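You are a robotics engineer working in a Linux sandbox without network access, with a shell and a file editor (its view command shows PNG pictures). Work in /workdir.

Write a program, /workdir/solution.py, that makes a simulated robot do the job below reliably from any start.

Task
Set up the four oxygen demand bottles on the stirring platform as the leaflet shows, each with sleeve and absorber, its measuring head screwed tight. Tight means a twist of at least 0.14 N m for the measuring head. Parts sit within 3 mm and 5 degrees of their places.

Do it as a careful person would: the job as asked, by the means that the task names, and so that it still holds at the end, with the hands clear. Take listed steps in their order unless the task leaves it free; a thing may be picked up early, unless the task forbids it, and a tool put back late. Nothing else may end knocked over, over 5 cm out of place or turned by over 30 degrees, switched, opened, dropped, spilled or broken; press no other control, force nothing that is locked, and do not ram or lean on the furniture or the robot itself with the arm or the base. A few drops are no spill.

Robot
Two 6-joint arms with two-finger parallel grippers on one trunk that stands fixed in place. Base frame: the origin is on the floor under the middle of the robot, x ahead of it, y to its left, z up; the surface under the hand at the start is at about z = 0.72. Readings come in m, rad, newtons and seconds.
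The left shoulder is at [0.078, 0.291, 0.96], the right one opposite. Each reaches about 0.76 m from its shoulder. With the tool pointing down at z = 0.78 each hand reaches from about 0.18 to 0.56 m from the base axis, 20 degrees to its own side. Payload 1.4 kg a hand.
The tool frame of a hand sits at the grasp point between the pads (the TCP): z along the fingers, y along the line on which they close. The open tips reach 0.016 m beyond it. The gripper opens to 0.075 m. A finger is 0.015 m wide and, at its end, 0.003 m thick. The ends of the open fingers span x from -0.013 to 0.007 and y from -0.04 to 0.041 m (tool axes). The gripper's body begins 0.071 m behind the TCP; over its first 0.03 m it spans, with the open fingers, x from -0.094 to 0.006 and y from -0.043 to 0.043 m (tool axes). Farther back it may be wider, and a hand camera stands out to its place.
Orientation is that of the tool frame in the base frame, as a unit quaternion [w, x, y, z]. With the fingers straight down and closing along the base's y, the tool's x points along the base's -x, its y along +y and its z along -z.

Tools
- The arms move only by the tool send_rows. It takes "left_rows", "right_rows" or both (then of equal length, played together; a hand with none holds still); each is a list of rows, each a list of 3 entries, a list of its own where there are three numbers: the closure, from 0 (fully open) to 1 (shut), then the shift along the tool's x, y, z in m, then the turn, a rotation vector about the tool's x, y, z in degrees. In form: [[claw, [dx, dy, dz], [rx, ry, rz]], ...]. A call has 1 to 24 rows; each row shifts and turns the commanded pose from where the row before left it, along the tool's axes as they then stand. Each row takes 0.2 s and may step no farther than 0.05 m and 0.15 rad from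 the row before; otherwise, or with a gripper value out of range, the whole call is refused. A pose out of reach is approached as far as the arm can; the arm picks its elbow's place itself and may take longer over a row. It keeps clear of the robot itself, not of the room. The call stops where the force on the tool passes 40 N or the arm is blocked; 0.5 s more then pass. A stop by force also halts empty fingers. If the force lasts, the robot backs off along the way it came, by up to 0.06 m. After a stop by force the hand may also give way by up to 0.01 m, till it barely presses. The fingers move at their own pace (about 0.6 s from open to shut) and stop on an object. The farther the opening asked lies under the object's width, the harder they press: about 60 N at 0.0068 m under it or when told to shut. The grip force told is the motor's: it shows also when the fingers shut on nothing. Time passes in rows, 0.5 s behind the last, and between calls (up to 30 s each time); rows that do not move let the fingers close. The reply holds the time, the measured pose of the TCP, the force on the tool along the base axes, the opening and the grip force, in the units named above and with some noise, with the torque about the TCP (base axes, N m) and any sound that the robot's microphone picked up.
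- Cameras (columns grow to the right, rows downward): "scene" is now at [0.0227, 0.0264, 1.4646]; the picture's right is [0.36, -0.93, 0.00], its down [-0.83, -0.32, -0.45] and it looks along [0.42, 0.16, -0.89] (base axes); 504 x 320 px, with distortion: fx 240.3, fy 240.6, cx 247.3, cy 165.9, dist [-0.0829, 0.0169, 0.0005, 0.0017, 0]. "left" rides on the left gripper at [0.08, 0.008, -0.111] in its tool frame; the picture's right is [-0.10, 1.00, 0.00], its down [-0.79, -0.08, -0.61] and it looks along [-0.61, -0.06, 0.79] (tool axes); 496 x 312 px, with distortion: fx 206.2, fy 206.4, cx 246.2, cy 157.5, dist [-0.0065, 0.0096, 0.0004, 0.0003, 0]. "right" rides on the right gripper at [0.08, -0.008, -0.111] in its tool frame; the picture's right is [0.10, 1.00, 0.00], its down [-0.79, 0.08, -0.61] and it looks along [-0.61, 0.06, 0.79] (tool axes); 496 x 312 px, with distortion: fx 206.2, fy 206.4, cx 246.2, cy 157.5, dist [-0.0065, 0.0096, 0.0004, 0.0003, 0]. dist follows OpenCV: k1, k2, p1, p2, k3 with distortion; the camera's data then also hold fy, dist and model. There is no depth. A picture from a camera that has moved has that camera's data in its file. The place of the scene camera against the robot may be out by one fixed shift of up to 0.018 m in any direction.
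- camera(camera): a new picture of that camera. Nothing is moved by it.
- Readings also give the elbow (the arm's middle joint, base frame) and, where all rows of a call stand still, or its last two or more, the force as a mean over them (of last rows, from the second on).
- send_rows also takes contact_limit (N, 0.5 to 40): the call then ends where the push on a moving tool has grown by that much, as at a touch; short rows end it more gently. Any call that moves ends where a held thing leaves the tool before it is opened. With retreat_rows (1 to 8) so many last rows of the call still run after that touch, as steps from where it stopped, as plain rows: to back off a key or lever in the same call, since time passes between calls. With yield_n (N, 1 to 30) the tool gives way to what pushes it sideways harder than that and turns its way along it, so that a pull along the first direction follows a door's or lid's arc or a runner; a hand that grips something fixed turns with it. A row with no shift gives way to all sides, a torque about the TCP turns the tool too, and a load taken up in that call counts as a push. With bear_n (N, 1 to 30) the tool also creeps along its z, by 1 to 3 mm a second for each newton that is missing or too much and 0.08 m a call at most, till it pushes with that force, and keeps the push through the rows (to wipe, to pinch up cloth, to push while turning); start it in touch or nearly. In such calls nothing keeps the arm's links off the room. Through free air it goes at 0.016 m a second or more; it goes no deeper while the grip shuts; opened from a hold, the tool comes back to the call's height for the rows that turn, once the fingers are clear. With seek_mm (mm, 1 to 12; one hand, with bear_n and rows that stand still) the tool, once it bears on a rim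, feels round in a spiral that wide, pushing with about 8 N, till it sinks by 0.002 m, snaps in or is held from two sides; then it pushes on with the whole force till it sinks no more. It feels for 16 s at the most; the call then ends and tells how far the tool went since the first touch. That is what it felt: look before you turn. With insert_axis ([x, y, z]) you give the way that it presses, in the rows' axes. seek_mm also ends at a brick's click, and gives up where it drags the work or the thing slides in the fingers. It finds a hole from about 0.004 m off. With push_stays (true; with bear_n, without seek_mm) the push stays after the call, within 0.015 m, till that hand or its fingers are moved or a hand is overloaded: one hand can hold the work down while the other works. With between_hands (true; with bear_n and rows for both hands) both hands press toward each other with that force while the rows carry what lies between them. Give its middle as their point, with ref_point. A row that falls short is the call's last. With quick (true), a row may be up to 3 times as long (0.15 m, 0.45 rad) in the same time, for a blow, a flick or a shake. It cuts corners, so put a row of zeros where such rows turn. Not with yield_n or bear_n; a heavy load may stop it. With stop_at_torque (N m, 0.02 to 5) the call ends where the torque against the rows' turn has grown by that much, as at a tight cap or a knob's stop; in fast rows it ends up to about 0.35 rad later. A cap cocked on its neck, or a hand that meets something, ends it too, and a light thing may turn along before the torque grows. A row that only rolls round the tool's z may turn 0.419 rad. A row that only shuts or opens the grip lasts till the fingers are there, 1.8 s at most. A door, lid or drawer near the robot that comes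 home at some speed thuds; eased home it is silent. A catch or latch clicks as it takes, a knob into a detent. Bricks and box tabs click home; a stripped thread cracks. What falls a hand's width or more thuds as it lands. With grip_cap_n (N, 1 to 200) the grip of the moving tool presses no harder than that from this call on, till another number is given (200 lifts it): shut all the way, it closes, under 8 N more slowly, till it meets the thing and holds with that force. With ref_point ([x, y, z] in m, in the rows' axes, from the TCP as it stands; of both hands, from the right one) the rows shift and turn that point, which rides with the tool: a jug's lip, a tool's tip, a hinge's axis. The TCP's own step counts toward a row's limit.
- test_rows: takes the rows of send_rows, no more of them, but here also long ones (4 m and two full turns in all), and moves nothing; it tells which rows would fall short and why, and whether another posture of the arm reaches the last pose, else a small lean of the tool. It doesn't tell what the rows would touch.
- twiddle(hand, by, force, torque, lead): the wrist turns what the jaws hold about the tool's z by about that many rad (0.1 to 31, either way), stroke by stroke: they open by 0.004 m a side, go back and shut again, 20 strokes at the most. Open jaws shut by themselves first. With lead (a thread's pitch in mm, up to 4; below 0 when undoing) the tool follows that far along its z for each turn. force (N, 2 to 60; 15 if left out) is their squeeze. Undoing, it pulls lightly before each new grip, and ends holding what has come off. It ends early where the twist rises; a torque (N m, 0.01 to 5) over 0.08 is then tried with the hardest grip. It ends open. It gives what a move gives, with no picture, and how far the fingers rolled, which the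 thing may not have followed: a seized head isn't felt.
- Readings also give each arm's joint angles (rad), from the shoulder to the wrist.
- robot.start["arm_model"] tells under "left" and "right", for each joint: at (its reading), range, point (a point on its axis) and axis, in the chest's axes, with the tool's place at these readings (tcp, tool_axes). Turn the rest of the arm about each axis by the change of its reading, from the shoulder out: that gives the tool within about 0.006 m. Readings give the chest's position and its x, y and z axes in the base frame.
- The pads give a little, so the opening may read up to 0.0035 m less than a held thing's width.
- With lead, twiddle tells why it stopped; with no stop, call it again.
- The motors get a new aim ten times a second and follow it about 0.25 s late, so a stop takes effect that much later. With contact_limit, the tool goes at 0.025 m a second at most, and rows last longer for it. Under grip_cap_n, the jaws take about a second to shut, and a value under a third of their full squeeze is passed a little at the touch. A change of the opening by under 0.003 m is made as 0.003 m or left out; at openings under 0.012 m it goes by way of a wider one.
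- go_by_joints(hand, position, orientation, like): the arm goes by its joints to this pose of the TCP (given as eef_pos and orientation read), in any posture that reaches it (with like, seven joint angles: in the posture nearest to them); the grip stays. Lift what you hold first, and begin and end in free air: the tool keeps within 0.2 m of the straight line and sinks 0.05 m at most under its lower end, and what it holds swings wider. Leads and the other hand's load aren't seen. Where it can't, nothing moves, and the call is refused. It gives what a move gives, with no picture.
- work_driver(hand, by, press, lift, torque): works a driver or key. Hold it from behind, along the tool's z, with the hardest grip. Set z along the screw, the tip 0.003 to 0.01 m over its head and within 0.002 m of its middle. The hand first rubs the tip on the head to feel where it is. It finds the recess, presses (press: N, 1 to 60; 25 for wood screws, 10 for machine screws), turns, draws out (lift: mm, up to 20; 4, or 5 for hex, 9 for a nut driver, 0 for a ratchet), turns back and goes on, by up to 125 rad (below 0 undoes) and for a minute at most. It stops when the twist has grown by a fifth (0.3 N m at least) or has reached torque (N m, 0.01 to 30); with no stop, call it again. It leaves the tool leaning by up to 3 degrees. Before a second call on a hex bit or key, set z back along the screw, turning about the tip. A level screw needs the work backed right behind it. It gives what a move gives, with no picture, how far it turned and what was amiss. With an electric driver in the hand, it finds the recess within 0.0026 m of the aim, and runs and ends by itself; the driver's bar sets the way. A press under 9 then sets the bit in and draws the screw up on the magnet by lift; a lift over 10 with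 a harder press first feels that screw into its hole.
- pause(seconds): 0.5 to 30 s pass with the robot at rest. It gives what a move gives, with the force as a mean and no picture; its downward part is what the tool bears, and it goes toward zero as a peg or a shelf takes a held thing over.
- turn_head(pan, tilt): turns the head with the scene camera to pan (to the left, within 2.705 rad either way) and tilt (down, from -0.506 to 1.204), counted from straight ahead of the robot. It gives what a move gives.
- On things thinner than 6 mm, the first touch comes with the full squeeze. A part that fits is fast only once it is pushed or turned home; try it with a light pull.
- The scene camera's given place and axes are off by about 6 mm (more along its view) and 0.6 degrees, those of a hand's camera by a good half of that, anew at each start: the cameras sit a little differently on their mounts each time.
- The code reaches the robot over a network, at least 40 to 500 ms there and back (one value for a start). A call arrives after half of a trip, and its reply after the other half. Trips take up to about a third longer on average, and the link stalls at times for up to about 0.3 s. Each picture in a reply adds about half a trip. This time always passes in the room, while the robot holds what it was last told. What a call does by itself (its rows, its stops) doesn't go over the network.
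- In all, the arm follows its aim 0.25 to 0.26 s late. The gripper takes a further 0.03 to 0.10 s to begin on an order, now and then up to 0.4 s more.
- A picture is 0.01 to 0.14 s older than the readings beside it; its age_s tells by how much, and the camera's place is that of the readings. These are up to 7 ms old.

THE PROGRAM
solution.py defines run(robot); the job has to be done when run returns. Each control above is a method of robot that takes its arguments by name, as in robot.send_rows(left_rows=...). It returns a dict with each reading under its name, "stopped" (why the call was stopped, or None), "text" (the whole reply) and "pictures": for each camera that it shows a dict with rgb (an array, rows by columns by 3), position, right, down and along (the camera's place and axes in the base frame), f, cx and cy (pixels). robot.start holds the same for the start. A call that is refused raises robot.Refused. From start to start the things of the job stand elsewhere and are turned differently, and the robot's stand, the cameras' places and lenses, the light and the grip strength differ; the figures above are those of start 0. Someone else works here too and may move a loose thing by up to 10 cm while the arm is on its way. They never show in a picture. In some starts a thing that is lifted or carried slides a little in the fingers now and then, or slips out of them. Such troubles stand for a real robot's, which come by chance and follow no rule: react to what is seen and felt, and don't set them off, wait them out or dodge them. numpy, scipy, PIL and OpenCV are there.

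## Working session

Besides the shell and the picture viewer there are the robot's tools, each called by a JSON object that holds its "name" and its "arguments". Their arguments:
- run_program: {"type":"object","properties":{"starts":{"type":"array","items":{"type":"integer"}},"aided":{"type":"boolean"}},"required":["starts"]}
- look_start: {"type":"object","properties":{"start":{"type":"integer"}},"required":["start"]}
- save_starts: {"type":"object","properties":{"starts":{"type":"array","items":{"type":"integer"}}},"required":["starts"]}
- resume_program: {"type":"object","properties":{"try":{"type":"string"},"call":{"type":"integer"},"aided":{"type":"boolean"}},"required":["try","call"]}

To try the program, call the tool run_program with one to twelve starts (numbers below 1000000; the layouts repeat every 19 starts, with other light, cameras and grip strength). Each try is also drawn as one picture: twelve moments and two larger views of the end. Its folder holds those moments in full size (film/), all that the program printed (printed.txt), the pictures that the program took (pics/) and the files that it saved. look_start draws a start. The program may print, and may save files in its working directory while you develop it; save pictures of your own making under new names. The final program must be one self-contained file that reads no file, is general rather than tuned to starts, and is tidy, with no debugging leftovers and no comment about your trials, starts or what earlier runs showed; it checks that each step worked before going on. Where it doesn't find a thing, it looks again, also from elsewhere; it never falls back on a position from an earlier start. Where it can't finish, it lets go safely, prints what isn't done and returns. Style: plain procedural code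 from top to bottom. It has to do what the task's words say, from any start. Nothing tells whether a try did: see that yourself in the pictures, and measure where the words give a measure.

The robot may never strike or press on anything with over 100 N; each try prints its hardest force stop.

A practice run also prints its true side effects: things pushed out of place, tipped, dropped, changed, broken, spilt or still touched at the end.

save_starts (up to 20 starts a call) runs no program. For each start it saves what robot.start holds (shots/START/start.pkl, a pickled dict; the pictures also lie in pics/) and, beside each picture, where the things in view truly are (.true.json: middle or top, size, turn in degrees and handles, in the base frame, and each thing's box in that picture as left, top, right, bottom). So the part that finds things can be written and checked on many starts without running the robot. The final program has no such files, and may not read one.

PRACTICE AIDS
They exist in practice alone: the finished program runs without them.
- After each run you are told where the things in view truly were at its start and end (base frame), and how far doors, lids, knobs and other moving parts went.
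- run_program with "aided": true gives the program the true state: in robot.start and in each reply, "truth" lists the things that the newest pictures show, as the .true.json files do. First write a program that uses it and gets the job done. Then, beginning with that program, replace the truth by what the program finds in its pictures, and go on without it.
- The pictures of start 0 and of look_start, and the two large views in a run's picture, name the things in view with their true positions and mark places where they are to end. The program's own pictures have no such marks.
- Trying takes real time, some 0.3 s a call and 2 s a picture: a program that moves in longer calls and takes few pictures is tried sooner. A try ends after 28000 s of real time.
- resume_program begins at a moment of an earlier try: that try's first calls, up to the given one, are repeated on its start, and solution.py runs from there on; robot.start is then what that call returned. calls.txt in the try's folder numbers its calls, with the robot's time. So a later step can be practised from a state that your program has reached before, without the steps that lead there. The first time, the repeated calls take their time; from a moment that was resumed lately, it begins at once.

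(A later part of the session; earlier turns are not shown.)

```bash
cd /workdir && cat src/e_plan.py src/f_survey.py
```

```text
# ---------------------------------------------------------------- planning

TILTS = np.radians(np.arange(-40, 91, 5))
TURNS = np.radians(np.arange(-104, 105, 8))
DETOUR = 4.0


def grip_pose(kind, place, azimuth, tilt):
    """The hand's pose for gripping a part that stands here; small parts go between the tips."""
    azimuth, tilt = np.broadcast_arrays(azimuth, tilt)
    axes, cos, sin = tool(azimuth, tilt), np.cos(tilt)[..., None], np.sin(tilt)[..., None]
    if kind in ('bottle', 'head'):
        return place + UP * np.full_like(cos, 0.077 if kind == 'bottle' else 0.038), axes
    touch = axes[..., 0] * (0.0067 * sin - 0.002 * cos) + axes[..., 2] * 0.012
    tips = np.maximum(0.016 * cos + 0.0067 * sin, 0.016 * cos - 0.004 * sin)
    return place - touch * [1, 1, 0] + UP * (tips + (0.028 if kind == 'sleeve' else 0.038)), axes


def strain(hand, points, axes, opening, boxes, rise):
    """A cost for working at each pose; infinite where the hand doesn't fit in or doesn't reach."""
    margin = np.minimum(*[joint_margin(hand, points + UP * z, axes) for z in (0, rise)])
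    cost, within = np.full(margin.shape, np.inf), margin > 0.005
    centres, radii = arm_balls(hand, points[within], axes[within], opening)
    above = centres[..., 2] - radii - TABLE
    gap = np.minimum(box_gap(centres, radii, boxes), above.min(-1))
    over_racks = above[:, 2 * len(FINGER_BALLS):].min(-1)
    cost[within] = np.where(gap > 0.003, 4 * np.exp(-gap / 0.008) + ramp(over_racks, 0.035, 0.01)
                            + 2 * np.exp(-margin[within] / 0.08), np.inf)
    return cost


def grip_costs(kind, place, boxes):
    """The cost of gripping a part at this place, by hand, tilt and turn; what has failed costs more."""
    costs = []
    for hand in SIDE:
        azimuths = bearing(shoulder(hand), place) + TURNS
        points, axes = grip_pose(kind, place, azimuths, TILTS[:, None])
        costs.append(strain(hand, points, axes, gap_of(GRIP[kind]['claw']), boxes,
                            max(GRIP[kind]['hover'], 0.05)))
        for spot, same_hand, tilt, azimuth in job['failed'][kind]:
            unlike = ((TILTS[:, None] - tilt) / 0.2) ** 2 + ((azimuths - azimuth) / 0.3) ** 2
            costs[-1] += (distance(spot, place) < 0.02) * (0.5 + (hand == same_hand) * np.exp(-unlike))
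    return np.array(costs) + 0.4 * TURNS ** 2 + 0.4 * (TILTS[:, None] - 0.45) ** 2


def best_carry(start, start_costs, end, end_costs):
    """The cheapest hand, tilt and azimuths for carrying a part upright between two places."""
    total = start_costs.min(-1) + end_costs.min(-1)
    best = np.unravel_index(total.argmin(), total.shape)
    hand = list(SIDE)[best[0]]
    return {'cost': total.min(), 'hand': hand, 'tilt': TILTS[best[1]], 'end': end,
            'take': bearing(shoulder(hand), start) + TURNS[start_costs[best].argmin()],
            'give': bearing(shoulder(hand), end) + TURNS[end_costs[best].argmin()]}


def part_on(support, kind):
    return next((thing for thing in every(kind) if thing['on'] is support), None)


def vacant(kind):
    """What still waits for a part of this kind, from the side farthest from where those stand."""
    supports = [thing for thing in every(FIT[kind]['on'])
                if (thing['on'] or kind == 'bottle') and not part_on(thing, kind)]
    return sorted(supports, key=lambda thing: foot(thing)[1], reverse=kind in ('absorber', 'head'))


def next_carry(kind):
    """The part to take next, so that the others can follow, its support and how to carry it."""
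    parts, supports, filled, carries = loose(kind), vacant(kind), [], []
    for part, support in itertools.product(parts, supports):
        if distance(foot(part), foot(support)) < 0.03:
            parts, supports = [part], [support]
    for support in supports[:len(parts)]:
        end = foot(support) + UP * FIT[kind]['let go']
        gone = [foot(part) for part in parts if filled]
        there = grip_costs(kind, end, obstacles(gone + [end]) + filled)
        carries.append([])
        for part in parts:
            here = grip_costs(kind, foot(part), obstacles(gone + [foot(part)]) + filled)
            carry = best_carry(foot(part), here, end, there)
            carry['least'] = min(carry['cost'], here.min() + there.min() + DETOUR,
                                 100 if filled else 1000)
            carry['direct'] = carry['cost'] < here.min() + there.min() + DETOUR
            carries[-1].append(carry)
        filled = filled + posts(kind, end)
    order = min(itertools.permutations(range(len(parts)), len(carries)),
                key=lambda order: sum(row[i]['least'] for row, i in zip(carries, order)))
    return parts[order[0]], supports[0], carries[0][order[0]]


def bare_spots(view):
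    """Places among the parts at which the scene picture shows nothing but the bench."""
    x, y = np.meshgrid(np.arange(0.22, 0.75, 0.035), np.arange(-0.3, 0.6, 0.035))
    spots = np.stack([x.ravel(), y.ravel(), np.full(x.size, TABLE)], 1)
    spots = spots[[cv2.pointPolygonTest(job['bench'], tuple(spot[:2]), True) > -0.03 for spot in spots]]
    spots = spots[box_gap(spots[:, None], 0.05, obstacles()) > 0]
    disc = np.vstack([heading(np.arange(16) * np.pi / 8) * r for r in (0.01, 0.02, 0.03, 0.04)])
    light = np.log(cv2.GaussianBlur(view['rgb'].mean(2), (0, 0), 1) + 4)
    rough = np.abs(light - cv2.GaussianBlur(light, (0, 0), 2.5))
    roughness = sample(rough, pixels(view, spots[:, None] + disc)).max(1)
    plain = roughness < max(np.percentile(roughness, 25) * 1.5, 0.02)
    return spots[plain & ~hidden_by_robot(view, spots[:, None] + disc).any(1)]


def plan_detour(part, view, end, later):
    """How to carry a part to a bare spot, from which it can go on to its end among later boxes."""
    kind, start = part['kind'], foot(part)
    here = grip_costs(kind, start, obstacles([start]))
    there = grip_costs(kind, end, later([start, end]))
    best = {'cost': np.inf}
    spots = bare_spots(view)
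    for spot in spots[np.argsort(distance(spots, start) + 1.5 * distance(spots, end))[:70]]:
        carry = best_carry(start, here, spot, grip_costs(kind, spot, obstacles([start])))
        if carry['cost'] < best['cost'] and distance(spot, start) > 0.03:
            carry['cost'] += best_carry(spot, grip_costs(kind, spot, later([start])), end, there)['cost']
            best = min(best, carry, key=lambda option: option['cost'])
    return best


def with_bottles_in(clear_at):
    """The obstacles as they will be once the bottles stand in the rings."""
    boxes = obstacles(list(clear_at) + [foot(bottle) for bottle in loose('bottle')])
    for ring in every('ring'):
        if all(distance(foot(ring), place) > 0.02 for place in clear_at):
            boxes = boxes + posts('bottle', foot(ring))
    return boxes


def shut_in(part):
    """Whether the bottles, once in the rings, will be badly in the way of taking this part."""
    now, later = [grip_costs(part['kind'], foot(part), boxes([foot(part)])).min()
                  for boxes in (obstacles, with_bottles_in)]
    return later > now + 2.5


def viewpoint(hand, spot, beside=None, steepness=0.15):
    """A free pose from which the hand's camera sees a spot, well aside of another eye if given."""
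    grid = np.meshgrid(np.arange(0.2, 0.62, 0.04), bearing(shoulder(hand), spot) + TURNS * 0.7,
                       np.arange(0.88, 1.05, 0.04), 0, np.arange(0.0, 1.1, 0.2))
    polar = np.stack([values.ravel() for values in grid], 1)
    polar[:, 3] = (bearing(from_polar(hand, polar)[0], spot) - polar[:, 1] + np.pi) % (2 * np.pi) - np.pi
    points, axes = from_polar(hand, polar)
    place, turn = arms[hand]['mount']
    rays = points + axes @ place - spot
    right, down, along = -np.einsum('ni,nij->jn', rays, axes @ turn)
    merit = 1 / (np.linalg.norm(rays, axis=1) + 0.1) * (1 - 0.1 * polar[:, 3] ** 2)
    if beside is not None:
        merit *= np.linalg.norm(np.cross(unit(rays), unit(beside - spot)), axis=1) ** 2
    merit *= ((np.abs(right) < 0.2 * along) & (np.abs(down) < 0.45 * along) & (along > 0.19)
              & (unit(rays)[:, 2] > steepness) & (joint_margin(hand, points, axes) > 0.05))
    best = np.argsort(-merit)[:min(np.count_nonzero(merit), 600)]
    centres, radii = arm_balls(hand, points[best], axes[best], FULL_OPENING)
    other = arm_balls(OTHER[hand], *hand_frame(OTHER[hand])[:2], arms[OTHER[hand]]['opening'])
    free = ((box_gap(centres, radii, obstacles()) > 0.035) & (ball_gap(centres, radii, *other) > 0.05)
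            & ((centres[..., 2] - radii).min(-1) > TABLE + 0.13))
    sight = spot + unit(rays[best])[:, None] * np.arange(0.035, 0.3, 0.015)[:, None]
    width = np.zeros(sight.shape[1])
    room = np.minimum(box_gap(sight, width, obstacles([spot])), ball_gap(sight, width, *other))
    merit = merit[best] * free * (0.1 + ramp(room, -0.005, 0.015))
    return (points[best[merit.argmax()]], axes[best[merit.argmax()]]) if merit.any() else None


def turning_pose(head, azimuth, tilt, height, short):
    """The hand's pose for gripping a head on its bottle at some height, short of the head's axis."""
    axes = tool(azimuth, tilt)
    return foot(head) + UP * height - axes[..., 2] * short, axes


def turning_costs(hand, head, height, short):
    """The cost of gripping a head on its bottle, by tilt and turn, and the poses for it."""
    poses = turning_pose(head, bearing(shoulder(hand), foot(head)) + TURNS, TILTS[:, None], height, short)
    return strain(hand, *poses, gap_of(0.15), obstacles([foot(head)]), 0.035), poses


def plan_strokes(head):
    """The hand, grip and azimuths that give the longest easy stroke for running a head down."""
    best = (-np.inf, None)
    for hand in SIDE:
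        costs = turning_costs(hand, head, 0.038, 0.0)[0] + 0.2 * TURNS ** 2 + 0.3 * np.abs(TILTS[:, None])
        for steps in range(2, 16):
            worst = np.lib.stride_tricks.sliding_window_view(costs, steps + 1, 1).max(-1)
            tilt, last = np.unravel_index(worst.argmin(), worst.shape)
            azimuths = bearing(shoulder(hand), foot(head)) + TURNS[[last + steps, last]]
            option = (1.2 * np.log(steps) - worst.min(), (hand, (TILTS[tilt], 0.038, 0.0), *azimuths))
            best = max(best, option, key=lambda option: option[0])
    return best[1]


def holding_pose(bottle, azimuth, tilt):
    axes = tool(azimuth, tilt)
    return foot(bottle) + UP * 0.077 - axes[..., 2] * 0.008, axes


def plan_tightening(head):
    """Poses for one hand to hold the bottle while the other turns the head in short strokes."""
    best = (np.inf, None)
    for hand, (short, steps, drawback) in itertools.product(SIDE, [(0.005, 3, 0), (0.011, 3, 1), (0.012, 2, 3)]):
        holder, place = OTHER[hand], foot(head)
        grid = np.meshgrid(bearing(shoulder(holder), place) + TURNS, np.radians([66, 70, 74, 78, 82]))
        azimuths, tilts = [values.ravel() for values in grid]
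        points, axes = holding_pose(head['on'], azimuths, tilts)
        holds = strain(holder, points, axes, gap_of(0.1), obstacles([place]), 0.1) + drawback
        costs, poses = turning_costs(hand, head, 0.048, short)
        within = np.isfinite(costs)
        balls = arm_balls(hand, *[part[within] for part in poses], gap_of(0.2))
        for i in np.argsort(holds):
            if holds[i] >= best[0]:
                break
            gap = ball_gap(*balls, *arm_balls(holder, points[i], axes[i], 2 * RADIUS['bottle']))
            total = costs + holds[i]
            total[within] += np.where(gap > 0.004, 4 * np.exp(-gap / 0.012), np.inf)
            worst = np.lib.stride_tricks.sliding_window_view(total, steps + 1, 1).max(-1)
            tilt, last = np.unravel_index(worst.argmin(), worst.shape)
            turns = bearing(shoulder(hand), place) + TURNS[[last + steps, last]]
            option = (worst.min(), (hand, (TILTS[tilt], 0.048, short), *turns, (azimuths[i], tilts[i])))
            best = min(best, option, key=lambda option: option[0])
    return best[1]


# ---------------------------------------------------------------- looking around

# Reach, swing, height, turn and tilt, as for the left hand.
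SEARCH_POSES = [
    ('left', [(0.26, 0.6, 1.02, 0, 0.25), (0.26, -0.3, 1.0, 0, 0.25), (0.4, -0.7, 0.97, 0.7, 0.3),
              (0.36, 0.1, 0.97, -0.6, 0.6)]),
    ('right', [(0.26, 0, 1.02, 0, 0.25), (0.3, -0.7, 1.0, 0, 0.25), (0.42, -0.9, 0.97, 0.7, 0.3),
               (0.36, -0.2, 0.97, -0.6, 0.6)]),
    ('left', [(0.22, 1.1, 0.98, 0, 0.0), (0.34, 0.6, 0.98, 0.3, 0.2), (0.22, 0.2, 0.98, 0, 0.0),
              (0.22, -0.5, 0.98, -0.5, 0.0)]),
    ('right', [(0.22, 0.3, 0.98, 0, 0.0), (0.34, -0.3, 0.98, 0.5, 0.2), (0.24, -0.7, 0.98, -0.3, 0.0)])]


def wake_up(robot):
    """Clear the scene camera's view and find where the hands' cameras sit."""
    job.update(robot=robot, random=np.random.default_rng(0), leaflet=[], failed={kind: [] for kind in PROFILE})
    things.clear()
    begin_belief()
    take_readings(robot.start)
    first = {}
    for hand, arm in arms.items():
        picture = robot.start['pictures'][hand]
        point, axes, _ = forward(hand, arm['q'])
        arm['mount'] = (picture['position'] - point) @ axes, axes.T @ picture_axes(picture)
        first[hand] = new_view(hand, picture)
    for hand, arm in arms.items():
        point, axes = from_polar(hand, [0.24, 1.4 * SIDE[hand], 1.03, 0, 0.15])
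        orientation = np.roll(Rotation.from_matrix(axes).as_quat(), 1)
        take_readings(robot.go_by_joints(hand=hand, position=point.tolist(),
                                         orientation=orientation.tolist()))
        arm.update(aim=inverse(hand, point, axes), parked=True)
        locate_mount(hand, [first[hand], photograph(hand)])
    take_readings(robot.turn_head(pan=0.2, tilt=1.03))


def sweep_bench(hand, poses):
    """Take pictures with a hand's camera from these polar poses, given as for the left hand."""
    park(OTHER[hand])
    views = []
    for pose in poses:
        travel(hand, *from_polar(hand, np.multiply(pose, [1, SIDE[hand], 1, SIDE[hand], 1])))
        views.append(keep(look(hand)))
    park(hand)
    return [view for view in views if view['trusted']]


def missing():
    return [kind for kind in PROFILE if len(every(kind)) < 4]


def overview():
    """A scene picture with both hands out of it."""
    for hand in SIDE:
        park(hand)
    job['overview'] = look('scene')
    return job['overview']


def search(views):
    """Find what is missing from the map, from more and more sides; False if something stays so."""
    for round_, (hand, poses) in enumerate(SEARCH_POSES):
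        views += sweep_bench(hand, poses)
        if not round_:
            continue
        for thing in [thing for thing in things if thing['missed'] >= 3 and not thing['on']]:
            forget(thing)
        for kind in missing():
            detect(views, kind, 0.25)
        if not missing():
            return True
    return False


def survey():
    """Map the bench: first from the head, then with each hand, which also gauges the arms."""
    view = overview()
    detect([view], 'ring', 0.3)
    if len(every('ring')) == 4:
        job['leaflet'] = find_leaflet(view)
    for kind in ('head', 'sleeve', 'bottle'):
        detect([view], kind, 0.35)
    found = search([digest(view)])
    if found:
        job['leaflet'] = job['leaflet'] or find_leaflet(view)
        job['bench'] = cv2.convexHull(np.float32([foot(thing)[:2] for thing in things]))
    return found
```

```bash
cd /workdir && sed -n 1,300p src/c_vision.py
```

```text
# ---------------------------------------------------------------- pictures

def picture_axes(picture):
    left, _, right = np.linalg.svd(np.array([picture['right'], picture['down'], picture['along']]).T)
    return left @ right


def camera_frame(view):
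    """The true place and axes of the camera at a fresh or kept view, and their slopes."""
    if 'at' in view:
        errors = belief['mean'][view['at']]
        return (view['pose'][0] + errors[:3], rotation(errors[3:]) @ view['pose'][1],
                np.eye(len(belief['mean']))[view['at']])
    point, axes, slopes = hand_frame(view['camera'])
    place, turn = arms[view['camera']]['mount']
    return point + axes @ place, axes @ turn, carried(slopes, axes @ place)


def keep(view):
    """Let the filter go on refining the pose from which a hand's picture was taken."""
    at = new_unknowns(np.zeros(6), np.zeros(6))
    eye, axes, slopes = camera_frame(view)
    restate(at, np.zeros(6), np.zeros(6), slopes)
    view.update(at=at, pose=(eye, axes))
    return view


def project(view, points):
    """Pixels of points that are given in the camera's own axes."""
    depth = np.maximum(points[..., 2], 1e-3)
    x, y = points[..., 0] / depth, points[..., 1] / depth
    k1, k2, p1, p2, k3 = view['dist']
    r2 = np.minimum(x * x + y * y, 3.0)
    gain = 1 + r2 * (k1 + r2 * (k2 + r2 * k3))
    u = view['f'] * (x * gain + 2 * p1 * x * y + p2 * (r2 + 2 * x * x)) + view['cx']
    v = view['fy'] * (y * gain + p1 * (r2 + 2 * y * y) + 2 * p2 * x * y) + view['cy']
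    return np.clip(np.stack([u, v], -1), -3000, 3000)


def pixels(view, points):
    return project(view, (points - view['eye']) @ view['axes'])


def sample(image, uv):
    """The image between its pixels; zero outside it."""
    flat = uv.reshape(-1, 2).astype(np.float32)
    padded = np.pad(flat, ((0, 256 - len(flat) % 256), (0, 0))).reshape(-1, 256, 2)
    values = cv2.remap(image, padded, None, cv2.INTER_LINEAR)
    return values.reshape(padded.size // 2, -1)[:len(flat)].reshape(uv.shape[:-1] + image.shape[2:])


def blank_out(mask, uv):
    cv2.fillConvexPoly(mask, cv2.convexHull(np.round(uv).reshape(-1, 2).astype(np.int32)), 0)


def free_of_fingers(view):
    """A mask of the pixels in which a camera isn't looking at its own hand."""
    mask = np.ones(view['rgb'].shape[:2], np.float32)
    if view['camera'] in SIDE:
        place, axes = arms[view['camera']]['mount']
        pad = np.array([0, arms[view['camera']]['opening'] / 2, 0])
        finger = np.vstack([[[-0.06, 0.025, -0.085], [0.0067, 0.025, -0.075],
                             [0.0067, 0.025, -0.052]], FINGER, [[-0.07, 0, -0.075]]]) + pad
        rail = np.array([[0.007, 0.058, -0.062], [0.007, -0.058, -0.062], [0, -0.058, -0.13],
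                         [0, 0.058, -0.13]])
        for shape in (finger, finger * [1, -1, 1], rail):
            uv = project(view, (shape - place) @ axes)
            cv2.fillPoly(mask, [np.round(uv).astype(np.int32)], 0)
    mask[:3] = mask[-3:] = mask[:, :3] = mask[:, -3:] = 0
    return cv2.erode(mask, np.ones((5, 5)))


def colour_maps(view):
    """For each kind, how much each pixel looks like it, counted from the grey of the bench."""
    logs = np.log(cv2.GaussianBlur(view['rgb'], (0, 0), 0.7) + 4)
    light, red = logs.mean(2), logs[..., 0] - logs[..., 1]
    grey = (view['free'] > 0) & (light >= np.percentile(light[view['free'] > 0], 35))
    red -= np.median(red[grey])
    small = np.uint8(np.clip(light[::4, ::4] * 45, 0, 255))
    around = cv2.resize(cv2.medianBlur(small, 21), light.shape[::-1]) / np.float32(45)
    thin = light - cv2.morphologyEx(light, cv2.MORPH_OPEN, np.ones((15, 15)))
    teal = ramp(red, -0.1, -0.3)
    dark = ramp(light - np.median(light[grey]), -0.15, -0.5)
    return {'ring': (ramp(thin, 0.1, 0.35) - teal + 1) / 2,
            'head': ramp(light - around, 0.03, 0.25) * (1 - teal),
            'sleeve': ramp(red, 0.4, 0.75), 'bottle': ramp(red, 0.05, 0.22) * dark,
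            'absorber': ramp(light - around, 0.0, 0.2) * ramp(thin, 0.05, 0.25) * (1 - teal)}


def new_view(camera, picture):
    view = dict(picture, camera=camera, rgb=picture['rgb'].astype(np.float32), fits={})
    if camera == 'scene':
        view.update(at=belief['scene'], pose=(view['position'], picture_axes(view)))
    view['free'] = free_of_fingers(view)
    view['maps'] = colour_maps(view)
    view['eye'], view['axes'], _ = camera_frame(view)
    return view


def find_edges(view, uv, normals, is_stripe, reach):
    """Offset and strength of the colour edge or dark stripe nearest each pixel along its normal."""
    steps = np.arange(-reach - 2, reach + 2.1, 0.5)
    line = uv[:, None] + steps[:, None] * normals[:, None]
    tangents = normals[:, None, ::-1] * [0.8, -0.8]
    colours = sum(sample(view['rgb'], line + k * tangents) for k in (-1, 0, 1)) / 3
    change = colours[:, 3:-1] - colours[:, 1:-3]
    change = np.linalg.norm(change[:, :-2] + 2 * change[:, 1:-1] + change[:, 2:], axis=-1) / 4
    dip = (np.minimum(colours[:, :-6], colours[:, 6:]) + colours[:, :-6] + colours[:, 6:]) / 3
    change[is_stripe] = np.maximum(dip - colours[:, 3:-3], 0).sum(-1)[is_stripe] * 0.6
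    before, peak, after, steps = change[:, :-2], change[:, 1:-1], change[:, 2:], steps[4:-4]
    merit = ((peak >= before) & (peak > after)) * np.sqrt(peak) * np.exp(-(steps / reach) ** 2 / 2)
    best = np.arange(len(uv)), merit.argmax(1)
    bow = np.minimum(before - 2 * peak + after, -1e-6)[best]
    offsets = steps[best[1]] + np.clip(0.25 * (before - after)[best] / bow, -0.5, 0.5)
    return offsets, peak[best] * (merit[best] > 0)


def fit_edges(view, shape, slopes, prior, x, blur=0.5):
    """Refine the numbers x, which move a shape's pixels by their slopes, till these lie on edges."""
    across = np.einsum('ni,nik->nk', shape['normals'], slopes)
    for reach in blur + np.array([2.5, 1.5, 1.0]):
        offsets, strength = find_edges(view, shape['uv'] + slopes @ x, shape['normals'],
                                       shape['stripe'], round(2 * reach) / 2)
        found = offsets + across @ x
        for _ in range(3):
            support = ramp(strength, 2, 12) / (1 + ((found - across @ x) / (0.4 * reach)) ** 2)
            weights = support / blur ** 2 * min(1, 40 / len(support))
            information, pull = across.T @ (across * weights[:, None]), across.T @ (weights * found)
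            x = np.linalg.solve(information + np.linalg.inv(prior), pull)
    return x, information, pull, support.mean()


def locate_mount(hand, views):
    """Find from the outline of the open fingers where the hand's camera truly sits."""
    place, axes = arms[hand]['mount']
    spots = np.r_[np.linspace(0.1, 2.95, 36), 3.5, np.linspace(4.3, 6.6, 24)]
    edge = np.stack([np.interp(spots, range(len(FINGER)), c) for c in FINGER.T], 1)
    edge[:, 1] += arms[hand]['opening'] / 2
    run_on = edge + 1e-4 * unit(np.diff(FINGER, axis=0))[spots.astype(int)]
    edge, run_on = [np.vstack([points, points * [1, -1, 1]]) - place for points in (edge, run_on)]
    normals = unit(project(views[0], run_on @ axes) - project(views[0], edge @ axes))[:, ::-1]
    normals *= np.repeat([[-1, 1], [1, -1]], len(spots), 0)
    shifts = np.array(list(itertools.product(np.arange(-0.012, 0.0121, 0.0015), repeat=3)))
    tried = project(views[0], (edge - shifts[:, None]) @ axes)
    contrast = 0
    for view in views:
        light = cv2.GaussianBlur(np.log(view['rgb'].mean(2) + 20), (0, 0), 1)
        step = sample(light, tried + 2 * normals) - sample(light, tried - 2 * normals)
        contrast += np.clip(step, -0.5, 0.5).mean(1)
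    shift = shifts[contrast.argmax()]
    uv = project(views[0], (edge - shift) @ axes)
    slopes = np.stack([project(views[0], (edge - shift - d) @ axes) - uv
                       for d in 1e-5 * np.eye(3)], -1) / 1e-5
    shape = {'uv': uv, 'normals': normals, 'stripe': np.zeros(len(uv), bool)}
    fits = [fit_edges(view, shape, slopes, 0.002 ** 2 * np.eye(3), np.zeros(3)) for view in views]
    shift = shift + np.linalg.solve(sum(fit[1] for fit in fits), sum(fit[2] for fit in fits))
    arms[hand]['mount'] = place + shift, axes


# ---------------------------------------------------------------- outlines

def behind(profile, points, eye):
    """Which points a round body hides from the eye; all are given in the body's own axes."""
    start, run = profile[:-1], np.diff(profile, axis=0)
    nr, nz = run[:, 1], -run[:, 0]
    plane = nr * start[:, 0] + nz * start[:, 1]
    rays = eye - points
    e, f = plane - nz * points[:, 2:], -nz * rays[:, 2:]
    a = nr ** 2 * (rays[:, :2] ** 2).sum(1, keepdims=True) - f * f
    b = nr ** 2 * (rays[:, :2] * points[:, :2]).sum(1, keepdims=True) - e * f
    c = nr ** 2 * (points[:, :2] ** 2).sum(1, keepdims=True) - e * e
    root = np.sqrt(np.maximum(b * b - a * c, 0)) * (nr != 0)
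    t = (np.stack([root, -root]) - b) / np.where(a == 0, 1e-30, a)
    r = np.hypot(points[:, :1] + t * rays[:, :1], points[:, 1:2] + t * rays[:, 1:2])
    z = points[:, 2:] + t * rays[:, 2:]
    share = ((r - start[:, 0]) * run[:, 0] + (z - start[:, 1]) * run[:, 1]) / (run ** 2).sum(1)
    met = np.abs(nr * r + nz * z - plane) < 1e-5 * np.hypot(nr, nz)
    return (met & (t > 1e-4) & (t < 1) & (share >= 0) & (share <= 1)).any((0, 2))


def contour(kind, eye, spacing):
    """Points, tangents and normals along a round body's flanks (0), rims (1) and stripes (2)."""
    profile = PROFILE[kind]
    run = np.diff(profile, axis=0)
    facing = unit(run[:, ::-1] * [1, -1])
    away, toward = np.hypot(eye[0], eye[1]), np.arctan2(eye[1], eye[0])
    rows = []
    for i, (r, z) in enumerate(profile[:-1]):
        cos = (r - facing[i, 1] * (eye[2] - z) / max(facing[i, 0], 1e-6)) / away
        if facing[i, 0] > 0.05 and abs(cos) < 1:
            count = max(1, round(np.hypot(*run[i]) * away / np.hypot(away, eye[2] - z) / spacing))
            rows += [[*(profile[i] + run[i] * (k + 0.5) / count), sign * np.arccos(cos), *facing[i], 0]
                     for k in range(count) for sign in (-1, 1)]
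        if i and r:
            angles = np.linspace(0, 2 * np.pi, max(12, int(2 * np.pi * r / spacing)), endpoint=False)
            below, above = [(away * np.cos(angles) - r) * n[0] + (eye[2] - z) * n[1] > 0
                            for n in facing[i - 1:i + 1]]
            convex = run[i - 1] @ facing[i] > 0
            shown = (below != above) & convex | below & above & (i in CREASES[kind])
            normal = unit(facing[i - 1] + facing[i])
            rows += [[r, z, angle, *normal, 1] for angle in angles[shown]]
    rows += [[RADIUS[kind], z, angle, 1, 0, 2] for z in STRIPES.get(kind, []) for angle in (-0.6, 0, 0.6)
             if spacing < 0.0033 * away / np.hypot(away, eye[2] - z)]
    r, z, angle, nr, nz, style = np.array(rows).T[..., None]
    out = heading(toward + angle[:, 0])
    points, normals = out * r + UP * z, out * nr + UP * nz
    tangents = np.where(style, np.cross(UP, out), UP * nr - out * nz)
    seen = ~behind(profile, points + 1e-4 * normals, eye)
    return points[seen], tangents[seen], normals[seen], style[seen, 0] == 2


def body_frame(thing):
    """Foot and axes of a thing as it looks; a held sleeve is squeezed flat."""
    place, axes, _ = thing_frame(thing)
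    if thing['hand'] and thing['kind'] == 'sleeve':
        axes = axes * [1, np.clip(arms[thing['hand']]['opening'] / 0.0302, 0.4, 1), 1]
    return place, axes


def hidden_by_robot(view, points):
    """Which points lie behind the robot's chest or behind an arm other than the camera's own."""
    eye = view['eye']
    rays = points - eye
    share = (CHEST[6] - eye[2]) / np.minimum(rays[..., 2], -1e-6)
    level = eye + rays * share[..., None]
    hidden = (share > 0) & (share < 1) & (np.abs(level[..., :2]) < CHEST[3:5]).all(-1)
    for centres, radii in view['balls']:
        along = unit(rays) @ (centres - eye).T
        aside = ((centres - eye) ** 2).sum(1) - along ** 2
        nearer = (along > 0) & (along < np.linalg.norm(rays, axis=-1, keepdims=True) + radii)
        hidden |= (nearer & (aside < (radii + 0.002) ** 2)).any(-1)
    return hidden


def outline(view, thing, spacing=2.5):
    """The part of a thing's outline that should show in the view: points, pixels, their normals."""
    place, axes = body_frame(thing)
    kind, eye = thing['kind'], view['eye']
    middle = (place + UP * HEIGHT[kind] / 2 - eye) @ view['axes']
    if middle[2] < 0.04 or np.abs(middle[:2]).max() > 1.5 * middle[2]:
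        return None
    scale = view['f'] / middle[2]
    *vectors, stripe = contour(kind, np.linalg.solve(axes, eye - place), spacing / scale)
    points, tangents, normals = vectors[0] @ axes.T + place, vectors[1] @ axes.T, vectors[2] @ axes.T
    uv = pixels(view, points)
    across = unit(pixels(view, points + 1e-4 * tangents) - uv)[:, ::-1] * [1, -1]
    across[((pixels(view, points + 1e-4 * normals) - uv) * across).sum(1) < 0] *= -1
    seen = (sample(view['free'], uv) > 0.99) & ~hidden_by_robot(view, points)
    if kind == 'absorber' and not thing['hand']:
        seen &= points[:, 2] > TABLE + 0.028
    for other, (origin, frame) in view['bodies']:
        aside = np.cross(unit(place - eye), origin - eye)
        if other is not thing and np.linalg.norm(aside) < 0.16:
            local = (np.vstack([points, eye]) - origin) @ np.linalg.inv(frame).T
            seen &= ~behind(PROFILE[other['kind']] * [1.02, 1], local[:-1], local[-1])
    if seen.sum() < 8:
        return None
    return {'kind': kind, 'points': points[seen], 'uv': uv[seen], 'normals': across[seen],
            'stripe': stripe[seen], 'share': seen.mean(), 'scale': scale}


def align(view):
    """While a camera's pose is still vague, first bring all outlines onto their colours at once."""
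    eye, axes, slopes = camera_frame(view)
    spread = slopes @ belief['cov'] @ slopes.T + np.diag([0.002 ** 2] * 3 + [0] * 3)
    if np.trace(spread[3:, 3:]) < 0.02 ** 2:
        return
    shapes = list(filter(None, (outline(view, thing, 6) for thing in things)))
    best = np.zeros((40, 6))
    for blur, scatter, count in ((3, 1.1, 80), (2.5, 0.25, 25), (2, 0.12, 20), (1.5, 0.06, 20)):
        tried = np.repeat(best, count, 0)
        tried += scatter * job['random'].multivariate_normal(np.zeros(6), spread, len(tried))
        turned = Rotation.from_rotvec(tried[:, 3:]).as_matrix() @ axes
        merit = -0.05 * (tried @ np.linalg.inv(spread) * tried).sum(1)
        for shape in shapes:
            colour = cv2.GaussianBlur(view['maps'][shape['kind']], (0, 0), blur)
            uv = project(view, (shape['points'] - eye - tried[:, None, :3]) @ turned)
            step = shape['normals'] * blur * (0.8 if shape['kind'] in ('ring', 'absorber') else 1.5)
            contrast = sample(colour, uv - step) - sample(colour, uv + step)
            merit += (contrast * sample(view['free'], uv + step)).sum(1) / np.sqrt(len(step))
        best = tried[np.argsort(-merit)[:40]]
    belief['mean'] += belief['cov'] @ slopes.T @ np.linalg.solve(spread, best[0])


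def colour_contrast(view, shape, uv):
    """How much more the inside of an outline at these pixels has its kind's colour than the outside."""
    step = shape['normals'] * max(1.3, 8 * SOFTNESS[shape['kind']] * shape['scale'])
    colour = view['maps'][shape['kind']]
    return (sample(colour, uv - step) - sample(colour, uv + step)).mean(-1)


def border_merit(view, shape, uv):
    """How well an outline, put at each of several sets of pixels, lies on edges and on its colour."""
    inner, middle, outer = [sample(view['rgb'], uv + k * shape['normals']) for k in (-1.3, 0, 1.3)]
    dip = np.maximum(np.minimum(inner, outer) - middle, 0).sum(-1) * 2
    edge = np.where(shape['stripe'], dip, np.linalg.norm(inner - outer, axis=-1))
    merit = (edge / (edge + 30) * sample(view['free'], uv + 1.3 * shape['normals'])).mean(-1)
    white = shape['kind'] in ('head', 'absorber')
    return merit + 0.6 * ramp(shape['scale'] * white, 800, 500) * colour_contrast(view, shape, uv)
```

```bash
cd /workdir && sed -n 300,600p src/c_vision.py; cat lg.sh; cat dev.py
```

```text
def best_start(view, shape, flow, spread):
    """The change of pose, within the spread, at which an outline fits best."""
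    root = np.linalg.cholesky(spread)
    _, sizes, modes = np.linalg.svd((flow @ root).reshape(-1, 6) / np.sqrt(len(flow)), False)
    counts = np.minimum(3 * sizes[:3] + [1, 1, 0], [22, 22, 6]).astype(int)
    tried = np.array(list(itertools.product(*[range(-n, n + 1) for n in counts]))) / sizes[:3]
    tried = tried[(tried ** 2).sum(1) < 16]
    starts, some = tried @ modes[:3] @ root.T, slice(None, None, len(flow) // 70 + 1)
    merit = border_merit(view, dict(shape, normals=shape['normals'][some], stripe=shape['stripe'][some]),
                         shape['uv'][some] + np.einsum('nik,sk->sni', flow[some], starts))
    return starts[np.argmax(merit - 0.012 * (tried ** 2).sum(1))]


def fit_score(view, shape, uv, support):
    return support + np.clip(colour_contrast(view, shape, uv), 0, 0.2)


def measure(view, thing):
    """Fit a thing's outline in the view and update the filter; return how well the outline fits."""
    view['eye'], view['axes'], camera_slopes = camera_frame(view)
    shape = outline(view, thing)
    if not shape:
        return None
    points, uv = shape['points'], shape['uv']
    place, _, slopes = thing_frame(thing)
    slopes = slopes - carried(camera_slopes, place - view['eye'])
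    spread = slopes @ belief['cov'] @ slopes.T
    wide = spread + slopes[:, thing['at']] @ looseness(thing) @ slopes[:, thing['at']].T + 1e-10 * np.eye(6)
    moves = [np.broadcast_to(axis, points.shape) for axis in np.eye(3)]
    moves += [np.cross(axis, points - place) for axis in np.eye(3)]
    flow = np.stack([pixels(view, points + 1e-5 * move) - uv for move in moves], -1) / 1e-5

    # Besides the pose, the whole outline may be a little shifted, swollen or skewed.
    blur = 0.3 + shape['scale'] * SOFTNESS[thing['kind']]
    flaws = np.dstack([np.broadcast_to(np.eye(2), (len(uv), 2, 2)),
                       shape['normals'] * ~shape['stripe'][:, None],
                       np.kron((uv - uv.mean(0))[:, None], np.eye(2))])
    flaw_cov = np.diag([0.15 + blur / 3] * 2 + [blur] + [0.004] * 4) ** 2
    start = np.r_[best_start(view, shape, flow, wide), np.zeros(7)]
    x, information, pull, support = fit_edges(view, shape, np.dstack([flow, flaws]),
                                              block_diag(wide, flaw_cov), start, max(blur, 0.5))
    mix = information[:6, 6:] @ np.linalg.inv(information[6:, 6:] + np.linalg.inv(flaw_cov))
    information, pull = information[:6, :6] - mix @ information[6:, :6], pull[:6] - mix @ pull[6:]

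    gain = np.linalg.inv(np.eye(6) + information @ spread)
    surprise = pull @ x[:6] - pull @ spread @ gain @ pull
    fit = dict(shape, uv=uv + flow @ x[:6], surprise=surprise)
    fit['score'] = fit_score(view, shape, fit['uv'], support)
    fit['seen'] = fit['score'] > 0.62 and (surprise < 16 or fit['score'] > 0.7 and shape['share'] > 0.5)
    if fit['seen'] and surprise >= 16:
        unsettle(thing)
        gain = np.linalg.inv(np.eye(6) + information @ wide)
    if fit['seen']:
        link = belief['cov'] @ slopes.T
        belief['mean'] += link @ gain @ pull
        belief['cov'] -= link @ gain @ information @ link.T
        belief['cov'] = (belief['cov'] + belief['cov'].T) / 2
    return fit


def digest(view):
    """Update the filter with all that a fresh view shows: first what stands, then what is held."""
    before = belief['mean'].copy(), belief['cov'].copy()
    view['balls'] = [arm_balls(hand, *hand_frame(hand)[:2], arms[hand]['opening'])
                     for hand in SIDE if hand != view['camera']]
    view['bodies'] = [(thing, body_frame(thing)) for thing in things]
    align(view)
    for thing in sorted(things, key=lambda t: (bool(t['hand']), list(PROFILE).index(t['kind']))):
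        view['fits'][id(thing)] = measure(view, thing)
    seen = [fit['seen'] for fit in view['fits'].values() if fit]
    view['trusted'] = sum(seen) >= 0.4 * len(seen)
    if not view['trusted']:
        belief['mean'], belief['cov'] = before
    for thing in things if view['trusted'] else []:
        fit = view['fits'][id(thing)]
        if fit and fit['seen']:
            thing['missed'] = 0
        elif fit and fit['share'] > 0.6 and len(fit['uv']) > 20:
            thing['missed'] += 1
    view['eye'], view['axes'], _ = camera_frame(view)
    return view


def photograph(camera):
    return new_view(camera, job['robot'].camera(camera=camera)['pictures'][camera])


def look(camera):
    return digest(photograph(camera))


def shows(view, thing):
    fit = view['fits'].get(id(thing))
    return bool(view['trusted'] and fit and fit['seen'])


def shown(marks, cameras):
    """Look with each of the cameras; whether any of these things shows in any picture."""
    views = [look(camera) for camera in cameras]
    return any(shows(view, thing) for view in views for thing in marks)


# ---------------------------------------------------------------- finding things

def stencil(kind):
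    """Spots (toward the eye, sideways, up) that show a standing thing, and spots just beside it."""
    radius, height = RADIUS[kind], HEIGHT[kind]
    circle = heading(np.arange(12) * np.pi / 6)
    if kind == 'ring':
        return circle * 0.033 + UP * height, np.vstack([circle * 0.014, circle[3::6] * 0.044])
    if kind == 'absorber':
        return circle[::3] * 0.002 + UP * 0.048, circle[2:11] * [0.018, 0.012, 0] + UP * 0.048
    levels = np.linspace(0.55 if kind == 'head' else 0.15, 0.9, 4) * height
    widths = {'bottle': [0.017, 0.017, 0.017, 0.007], 'sleeve': [0.005, 0.005, 0.007, 0.008],
              'head': [0.018] * 4}[kind]
    inside = [[w * (k == 0), k * w, z] for z, w in zip(levels, widths) for k in (-1, 0, 1)]
    outside = [[0, k * (radius + 0.007), z] for z in levels for k in (-1, 1)]
    outside += [[sign * (radius + 0.01), k * radius / 2, z] for k in (-1, 1)
                for sign, z in ((1, 0), (-1, height))]
    return np.array(inside), np.array(outside)


def unexplained(view):
    """A mask of the pixels that show neither the robot's own hand nor a thing already known."""
    mask = view['free'].copy()
    circle = heading(np.arange(12) * np.pi / 6)
    for thing in things:
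        place, profile = foot(thing), PROFILE[thing['kind']]
        if (place - view['eye']) @ view['axes'][:, 2] > 0.05:
            rims = circle[:, None] * (profile[:, :1] + 0.002) + UP * profile[:, 1:]
            blank_out(mask, pixels(view, place + rims))
    return mask


def likeness(views, kind, places):
    """How much the views together look as if a thing of this kind stood at each place."""
    sums = np.zeros((2, 2, len(places)))
    for view in views:
        toward = heading(bearing(places, view['eye']))[:, None]
        mask = unexplained(view) * 1.0
        usable = ~hidden_by_robot(view, places + UP * HEIGHT[kind] / 2)
        for spots, total in zip(stencil(kind), sums):
            uv = pixels(view, places[:, None] + toward * spots[:, :1]
                        + np.cross(UP, toward) * spots[:, 1:2] + UP * spots[:, 2:])
            weights = sample(mask, uv) * usable[:, None]
            total += [(weights * sample(view['maps'][kind], uv)).mean(1), weights.mean(1)]
    inside = sums[0, 0] / (sums[0, 1] + 0.15)
    outside = (sums[1, 0] + 0.1) / (sums[1, 1] + 0.15)
    return inside - outside


def add_thing(kind, place):
    """Enter a new thing; its place is as far out as the scene camera's pose is."""
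    at = new_unknowns(np.zeros(5), np.zeros(5))
    eye, _, slopes = camera_frame(job['overview'])
    ray = place - eye
    slopes = (np.eye(5, 3) - np.outer(np.r_[ray, 0, 0], UP) / ray[2]) @ carried(slopes, ray)[:3]
    restate(at, np.r_[place, 0, 0], [0.005, 0.005, 0.0002, 0.001, 0.001], slopes)
    things.append({'kind': kind, 'at': at, 'hand': None, 'on': None, 'missed': 0})
    return things[-1]


def forget(thing):
    """Strike a thing off the map, and whatever sits on it."""
    for other in [other for other in things if other['on'] is thing]:
        forget(other)
    things[:] = [other for other in things if other is not thing]


def confirmed(views, thing):
    """Whether most of the views that have a newly found thing in sight show its outline."""
    scores = []
    for view in views:
        shape = outline(view, thing)
        if shape and shape['share'] > 0.5:
            shifts = np.broadcast_to(np.eye(2), (len(shape['uv']), 2, 2))
            shift, _, _, support = fit_edges(view, shape, shifts, 2 * np.eye(2), np.zeros(2))
            scores.append(fit_score(view, shape, shape['uv'] + shift, support))
    job.setdefault('scores', []).append((thing['kind'], foot(thing).copy(), scores))
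    return np.median(scores or [0]) > 0.7


def detect(views, kind, least):
    """Add the best candidates for the things of this kind that are still missing."""
    for view in views:
        view['eye'], view['axes'], _ = camera_frame(view)
    step = 0.0025 if kind == 'absorber' else 0.005
    x, y = np.meshgrid(np.arange(0.08, 0.86, step), np.arange(-0.6, 0.85, step))
    places = np.stack([x.ravel(), y.ravel(), np.full(x.size, LEVEL[kind])], 1)
    places = places[np.minimum(*[distance(places, shoulder(hand)) for hand in SIDE]) < 0.79]
    hint = sum(sample(cv2.dilate(view['maps'][kind] * view['free'], np.ones((21, 21))),
                      pixels(view, places + UP * HEIGHT[kind] * 0.8)) for view in views)
    places = places[hint > 0.6]
    for _ in range(20):
        boxes = obstacles((), False)[len(job['leaflet']):]
        places = places[(box_gap(places[:, None], 0.8 * RADIUS[kind], boxes) > 0)
                        & (box_gap(places[:, None], 0.0, job['leaflet']) > -0.005)]
        if len(every(kind)) == 4 or not len(places):
            return
        merit = likeness(views, kind, places)
        places, merit = places[merit > least / 2], merit[merit > least / 2]
        if kind == 'absorber':
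            rivals = np.vstack([places] + [foot(thing) for thing in loose(kind)])
            in_row = np.abs(distance(places[:, None], rivals) - 0.042) < 0.003
            merit = (2 * merit + (in_row * np.r_[merit, [0.8] * len(loose(kind))]).max(1, initial=0)) / 3
        if merit.max(initial=0) < least:
            return
        doubt = sum(0.1 * (distance(places, place) < 0.02) for place, *_ in job['failed'][kind])
        thing = add_thing(kind, places[np.argmax(merit - doubt)])
        near = distance(places, foot(thing)) < 2.2 * RADIUS[kind]
        moves = places[near] - foot(thing)
        shapes = [(view, outline(view, thing)) for view in views]
        borders = [border_merit(view, shape, pixels(view, shape['points'] + moves[:, None]))
                   for view, shape in shapes if shape]
        merit = merit[near] + 2 * sum(borders) / max(len(borders), 1)
        belief['mean'][thing['at'][:3]] += moves[merit.argmax()]
        if not confirmed(views, thing):
            places = places[~near | (distance(places, foot(thing)) > 0.03)]
            forget(thing)


def platform():
    """The middle of the row of rings and its heading, which points to the robot's left."""
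    places = np.array([foot(ring) for ring in every('ring')])
    along = np.linalg.svd(places - places.mean(0))[2][0]
    return places.mean(0), np.arctan2(along[1], along[0]) % np.pi


def find_leaflet(view):
    """The leaflet that leans back behind the platform, as boxes that the hands must keep out of."""
    middle, angle = platform()
    grid = np.meshgrid(np.arange(0.06, 0.45, 0.008), np.arange(-0.3, 0.3, 0.01), np.arange(-0.4, 0.41, 0.04))
    back, side, turn = [values.ravel() for values in grid]
    places = (middle * [1, 1, 0] + UP * TABLE + np.outer(back, heading(angle - np.pi / 2))
              + np.outer(side, heading(angle)))
    along, away = heading(angle + turn), heading(angle + turn - np.pi / 2)

    def on_sheet(image, spots):
        return sample(image, pixels(view, places[:, None] + along[:, None] * spots[:, :1]
                                    + (UP + 0.58 * away[:, None]) * spots[:, 1:]))

    rim = np.array([(s, z) for s in np.linspace(-1, 1, 7) for z in np.linspace(-1, 1, 7)
                    if (abs(s) == 1) != (abs(z) == 1)])
    outward, rim = np.trunc(rim), rim * [0.21, 0.1325] + [0, 0.1325]
    paper = cv2.morphologyEx(view['rgb'], cv2.MORPH_CLOSE, np.ones((5, 5)))
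    edge = np.linalg.norm(on_sheet(paper, rim - 0.007 * outward) - on_sheet(paper, rim + 0.007 * outward), axis=-1)
    ink = cv2.GaussianBlur(ramp((paper - view['rgb']).mean(2), 10, 40), (0, 0), 3)
    inked = np.minimum(on_sheet(ink, rim - 0.04 * outward), 0.15) / 0.15
    merit = (edge / (edge + 20) + 0.5 * inked).mean(1)
    best = merit.argmax()
    if merit[best] < 0.85:
        return []
    return [[*(places[best] + away[best] * (0.1 + 0.58 * rise / 2))[:2], angle + turn[best], 0.18,
             0.07 - 0.58 * rise / 2, 0.03, TABLE + rise + 0.07] for rise in (0.0, 0.07, 0.14, 0.21)]


def posts(kind, place):
    if kind == 'bottle':
        steps = [(0.028, 0.09), (0.022, 0.1), (0.016, 0.125)]
    else:
        steps = [(RADIUS[kind], HEIGHT[kind])]
    return [[place[0], place[1], 0, 0, 0, radius, place[2] + top] for radius, top in steps]


def obstacles(clear_at=(), with_robot=True):
    """Boxes for the leaflet, the platform, the robot's body and what stands, but for some places."""
    boxes = job['leaflet'] + (BODY if with_robot else [])
    if len(every('ring')) == 4:
        middle, angle = platform()
        boxes = boxes + [[middle[0], middle[1], angle, 0.185, 0.055, 0.0, LEVEL['ring']]]
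    for thing in things:
        if not thing['hand'] and all(distance(foot(thing), place) > 0.02 for place in clear_at):
            boxes = boxes + posts(thing['kind'], foot(thing))
    return boxes


# compact log: lg.sh run lo hi [all]
awk -v lo=$2 -v hi=$3 '{n=substr($1,2)+0} n>=lo && n<=hi' runs/$1*/dev.txt | if [ -z "$4" ]; then grep -v " look "; else cat; fi | sed 's/  */ /g; s/, /,/g' | cut -c1-170


# ================================================================ practice wrapper
import pickle, time, traceback, os
np.set_printoptions(precision=4, suppress=True, linewidth=200)
DEV = {'log': [], 'truth': None}


class Tap:
    def __init__(self, robot):
        self.robot, self.start, self.Refused = robot, robot.start, robot.Refused

    def __getattr__(self, name):
        def call(**kw):
            r = getattr(self.robot, name)(**kw)
            if r.get('truth') is not None:
                DEV['truth'] = r['truth']
            slim = dict(r, pictures={c: {k: v for k, v in p.items() if k != 'rgb'} for c, p in (r.get('pictures') or {}).items()})
            DEV['log'].append((name, {k: v for k, v in kw.items() if 'rows' not in k}, slim))
            if r.get('stopped') or 'short by' in r['text'] or 'sound' in r['text'] or 'heard' in r['text']:
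                say('>>', [l[:200] for l in r['text'].split('\n') if not any(l.startswith(k) for k in ['time_s', 'left_', 'right_', 'chest', 'head pan', 'taken', 'stops so']) and 'allow a turn' not in l])
            return r
        return call


def say(*a):
    if 'out' not in DEV:
        DEV['out'] = open('dev.txt', 'w')
    print('#%d' % len(DEV['log']), *a, file=DEV['out'], flush=True)


def state():
    return {'belief': belief, 'arms': arms, 'things': things, 'job': {k: v for k, v in job.items() if k not in ('robot', 'overview')},
            'overview': {k: v for k, v in job.get('overview', {}).items() if k not in ('maps', 'rgb', 'free', 'fits', 'bodies')}}


def spy(name, after):
    inner = globals()[name]

    def outer(*a, **k):
        r = inner(*a, **k)
        after(r, *a, **k)
        return r
    globals()[name] = outer


def tag(t):
    if 'tag' not in t:
        DEV['n'] = DEV.get('n', -1) + 1
        t['tag'] = t['kind'][0] + str(DEV['n'])
    return t['tag']


def told(v, _):
    say('look', v['camera'], 'ok' if v['trusted'] else 'UNTRUSTED', ' '.join((tag(t) if f['seen'] else tag(t).upper()) + '!' * int(f['surprise'] > 16) + '*' * bool(t['hand']) for t in things if (f := v['fits'].get(id(t)))))
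    DEV.setdefault('fits', {})[len(DEV['log'])] = {tag(t): {k: (np.float32(x) if k == 'uv' else x) for k, x in f.items() if k not in ('points', 'normals', 'stripe')} for t in things if (f := v['fits'].get(id(t)))}


spy('digest', told)
spy('confirmed', lambda r, views, t: r and say('new', tag(t), foot(t), np.round(job['scores'][-1][2], 2)))
real_run = globals().get('run')


def run(robot):
    t0 = time.process_time()
    try:
        dev_main(Tap(robot))
    except Exception:
        print(traceback.format_exc()[-350:])
    finally:
        pickle.dump({'log': DEV['log'], 'fits': DEV.get('fits'), 'marks': DEV.get('marks'), 'start': robot.start, 'state': state()}, open('data.pkl', 'wb'))
        print('calls', len(DEV['log']), 'cpu', round(time.process_time() - t0))


def dev_main(robot):
    real_run(robot)
```

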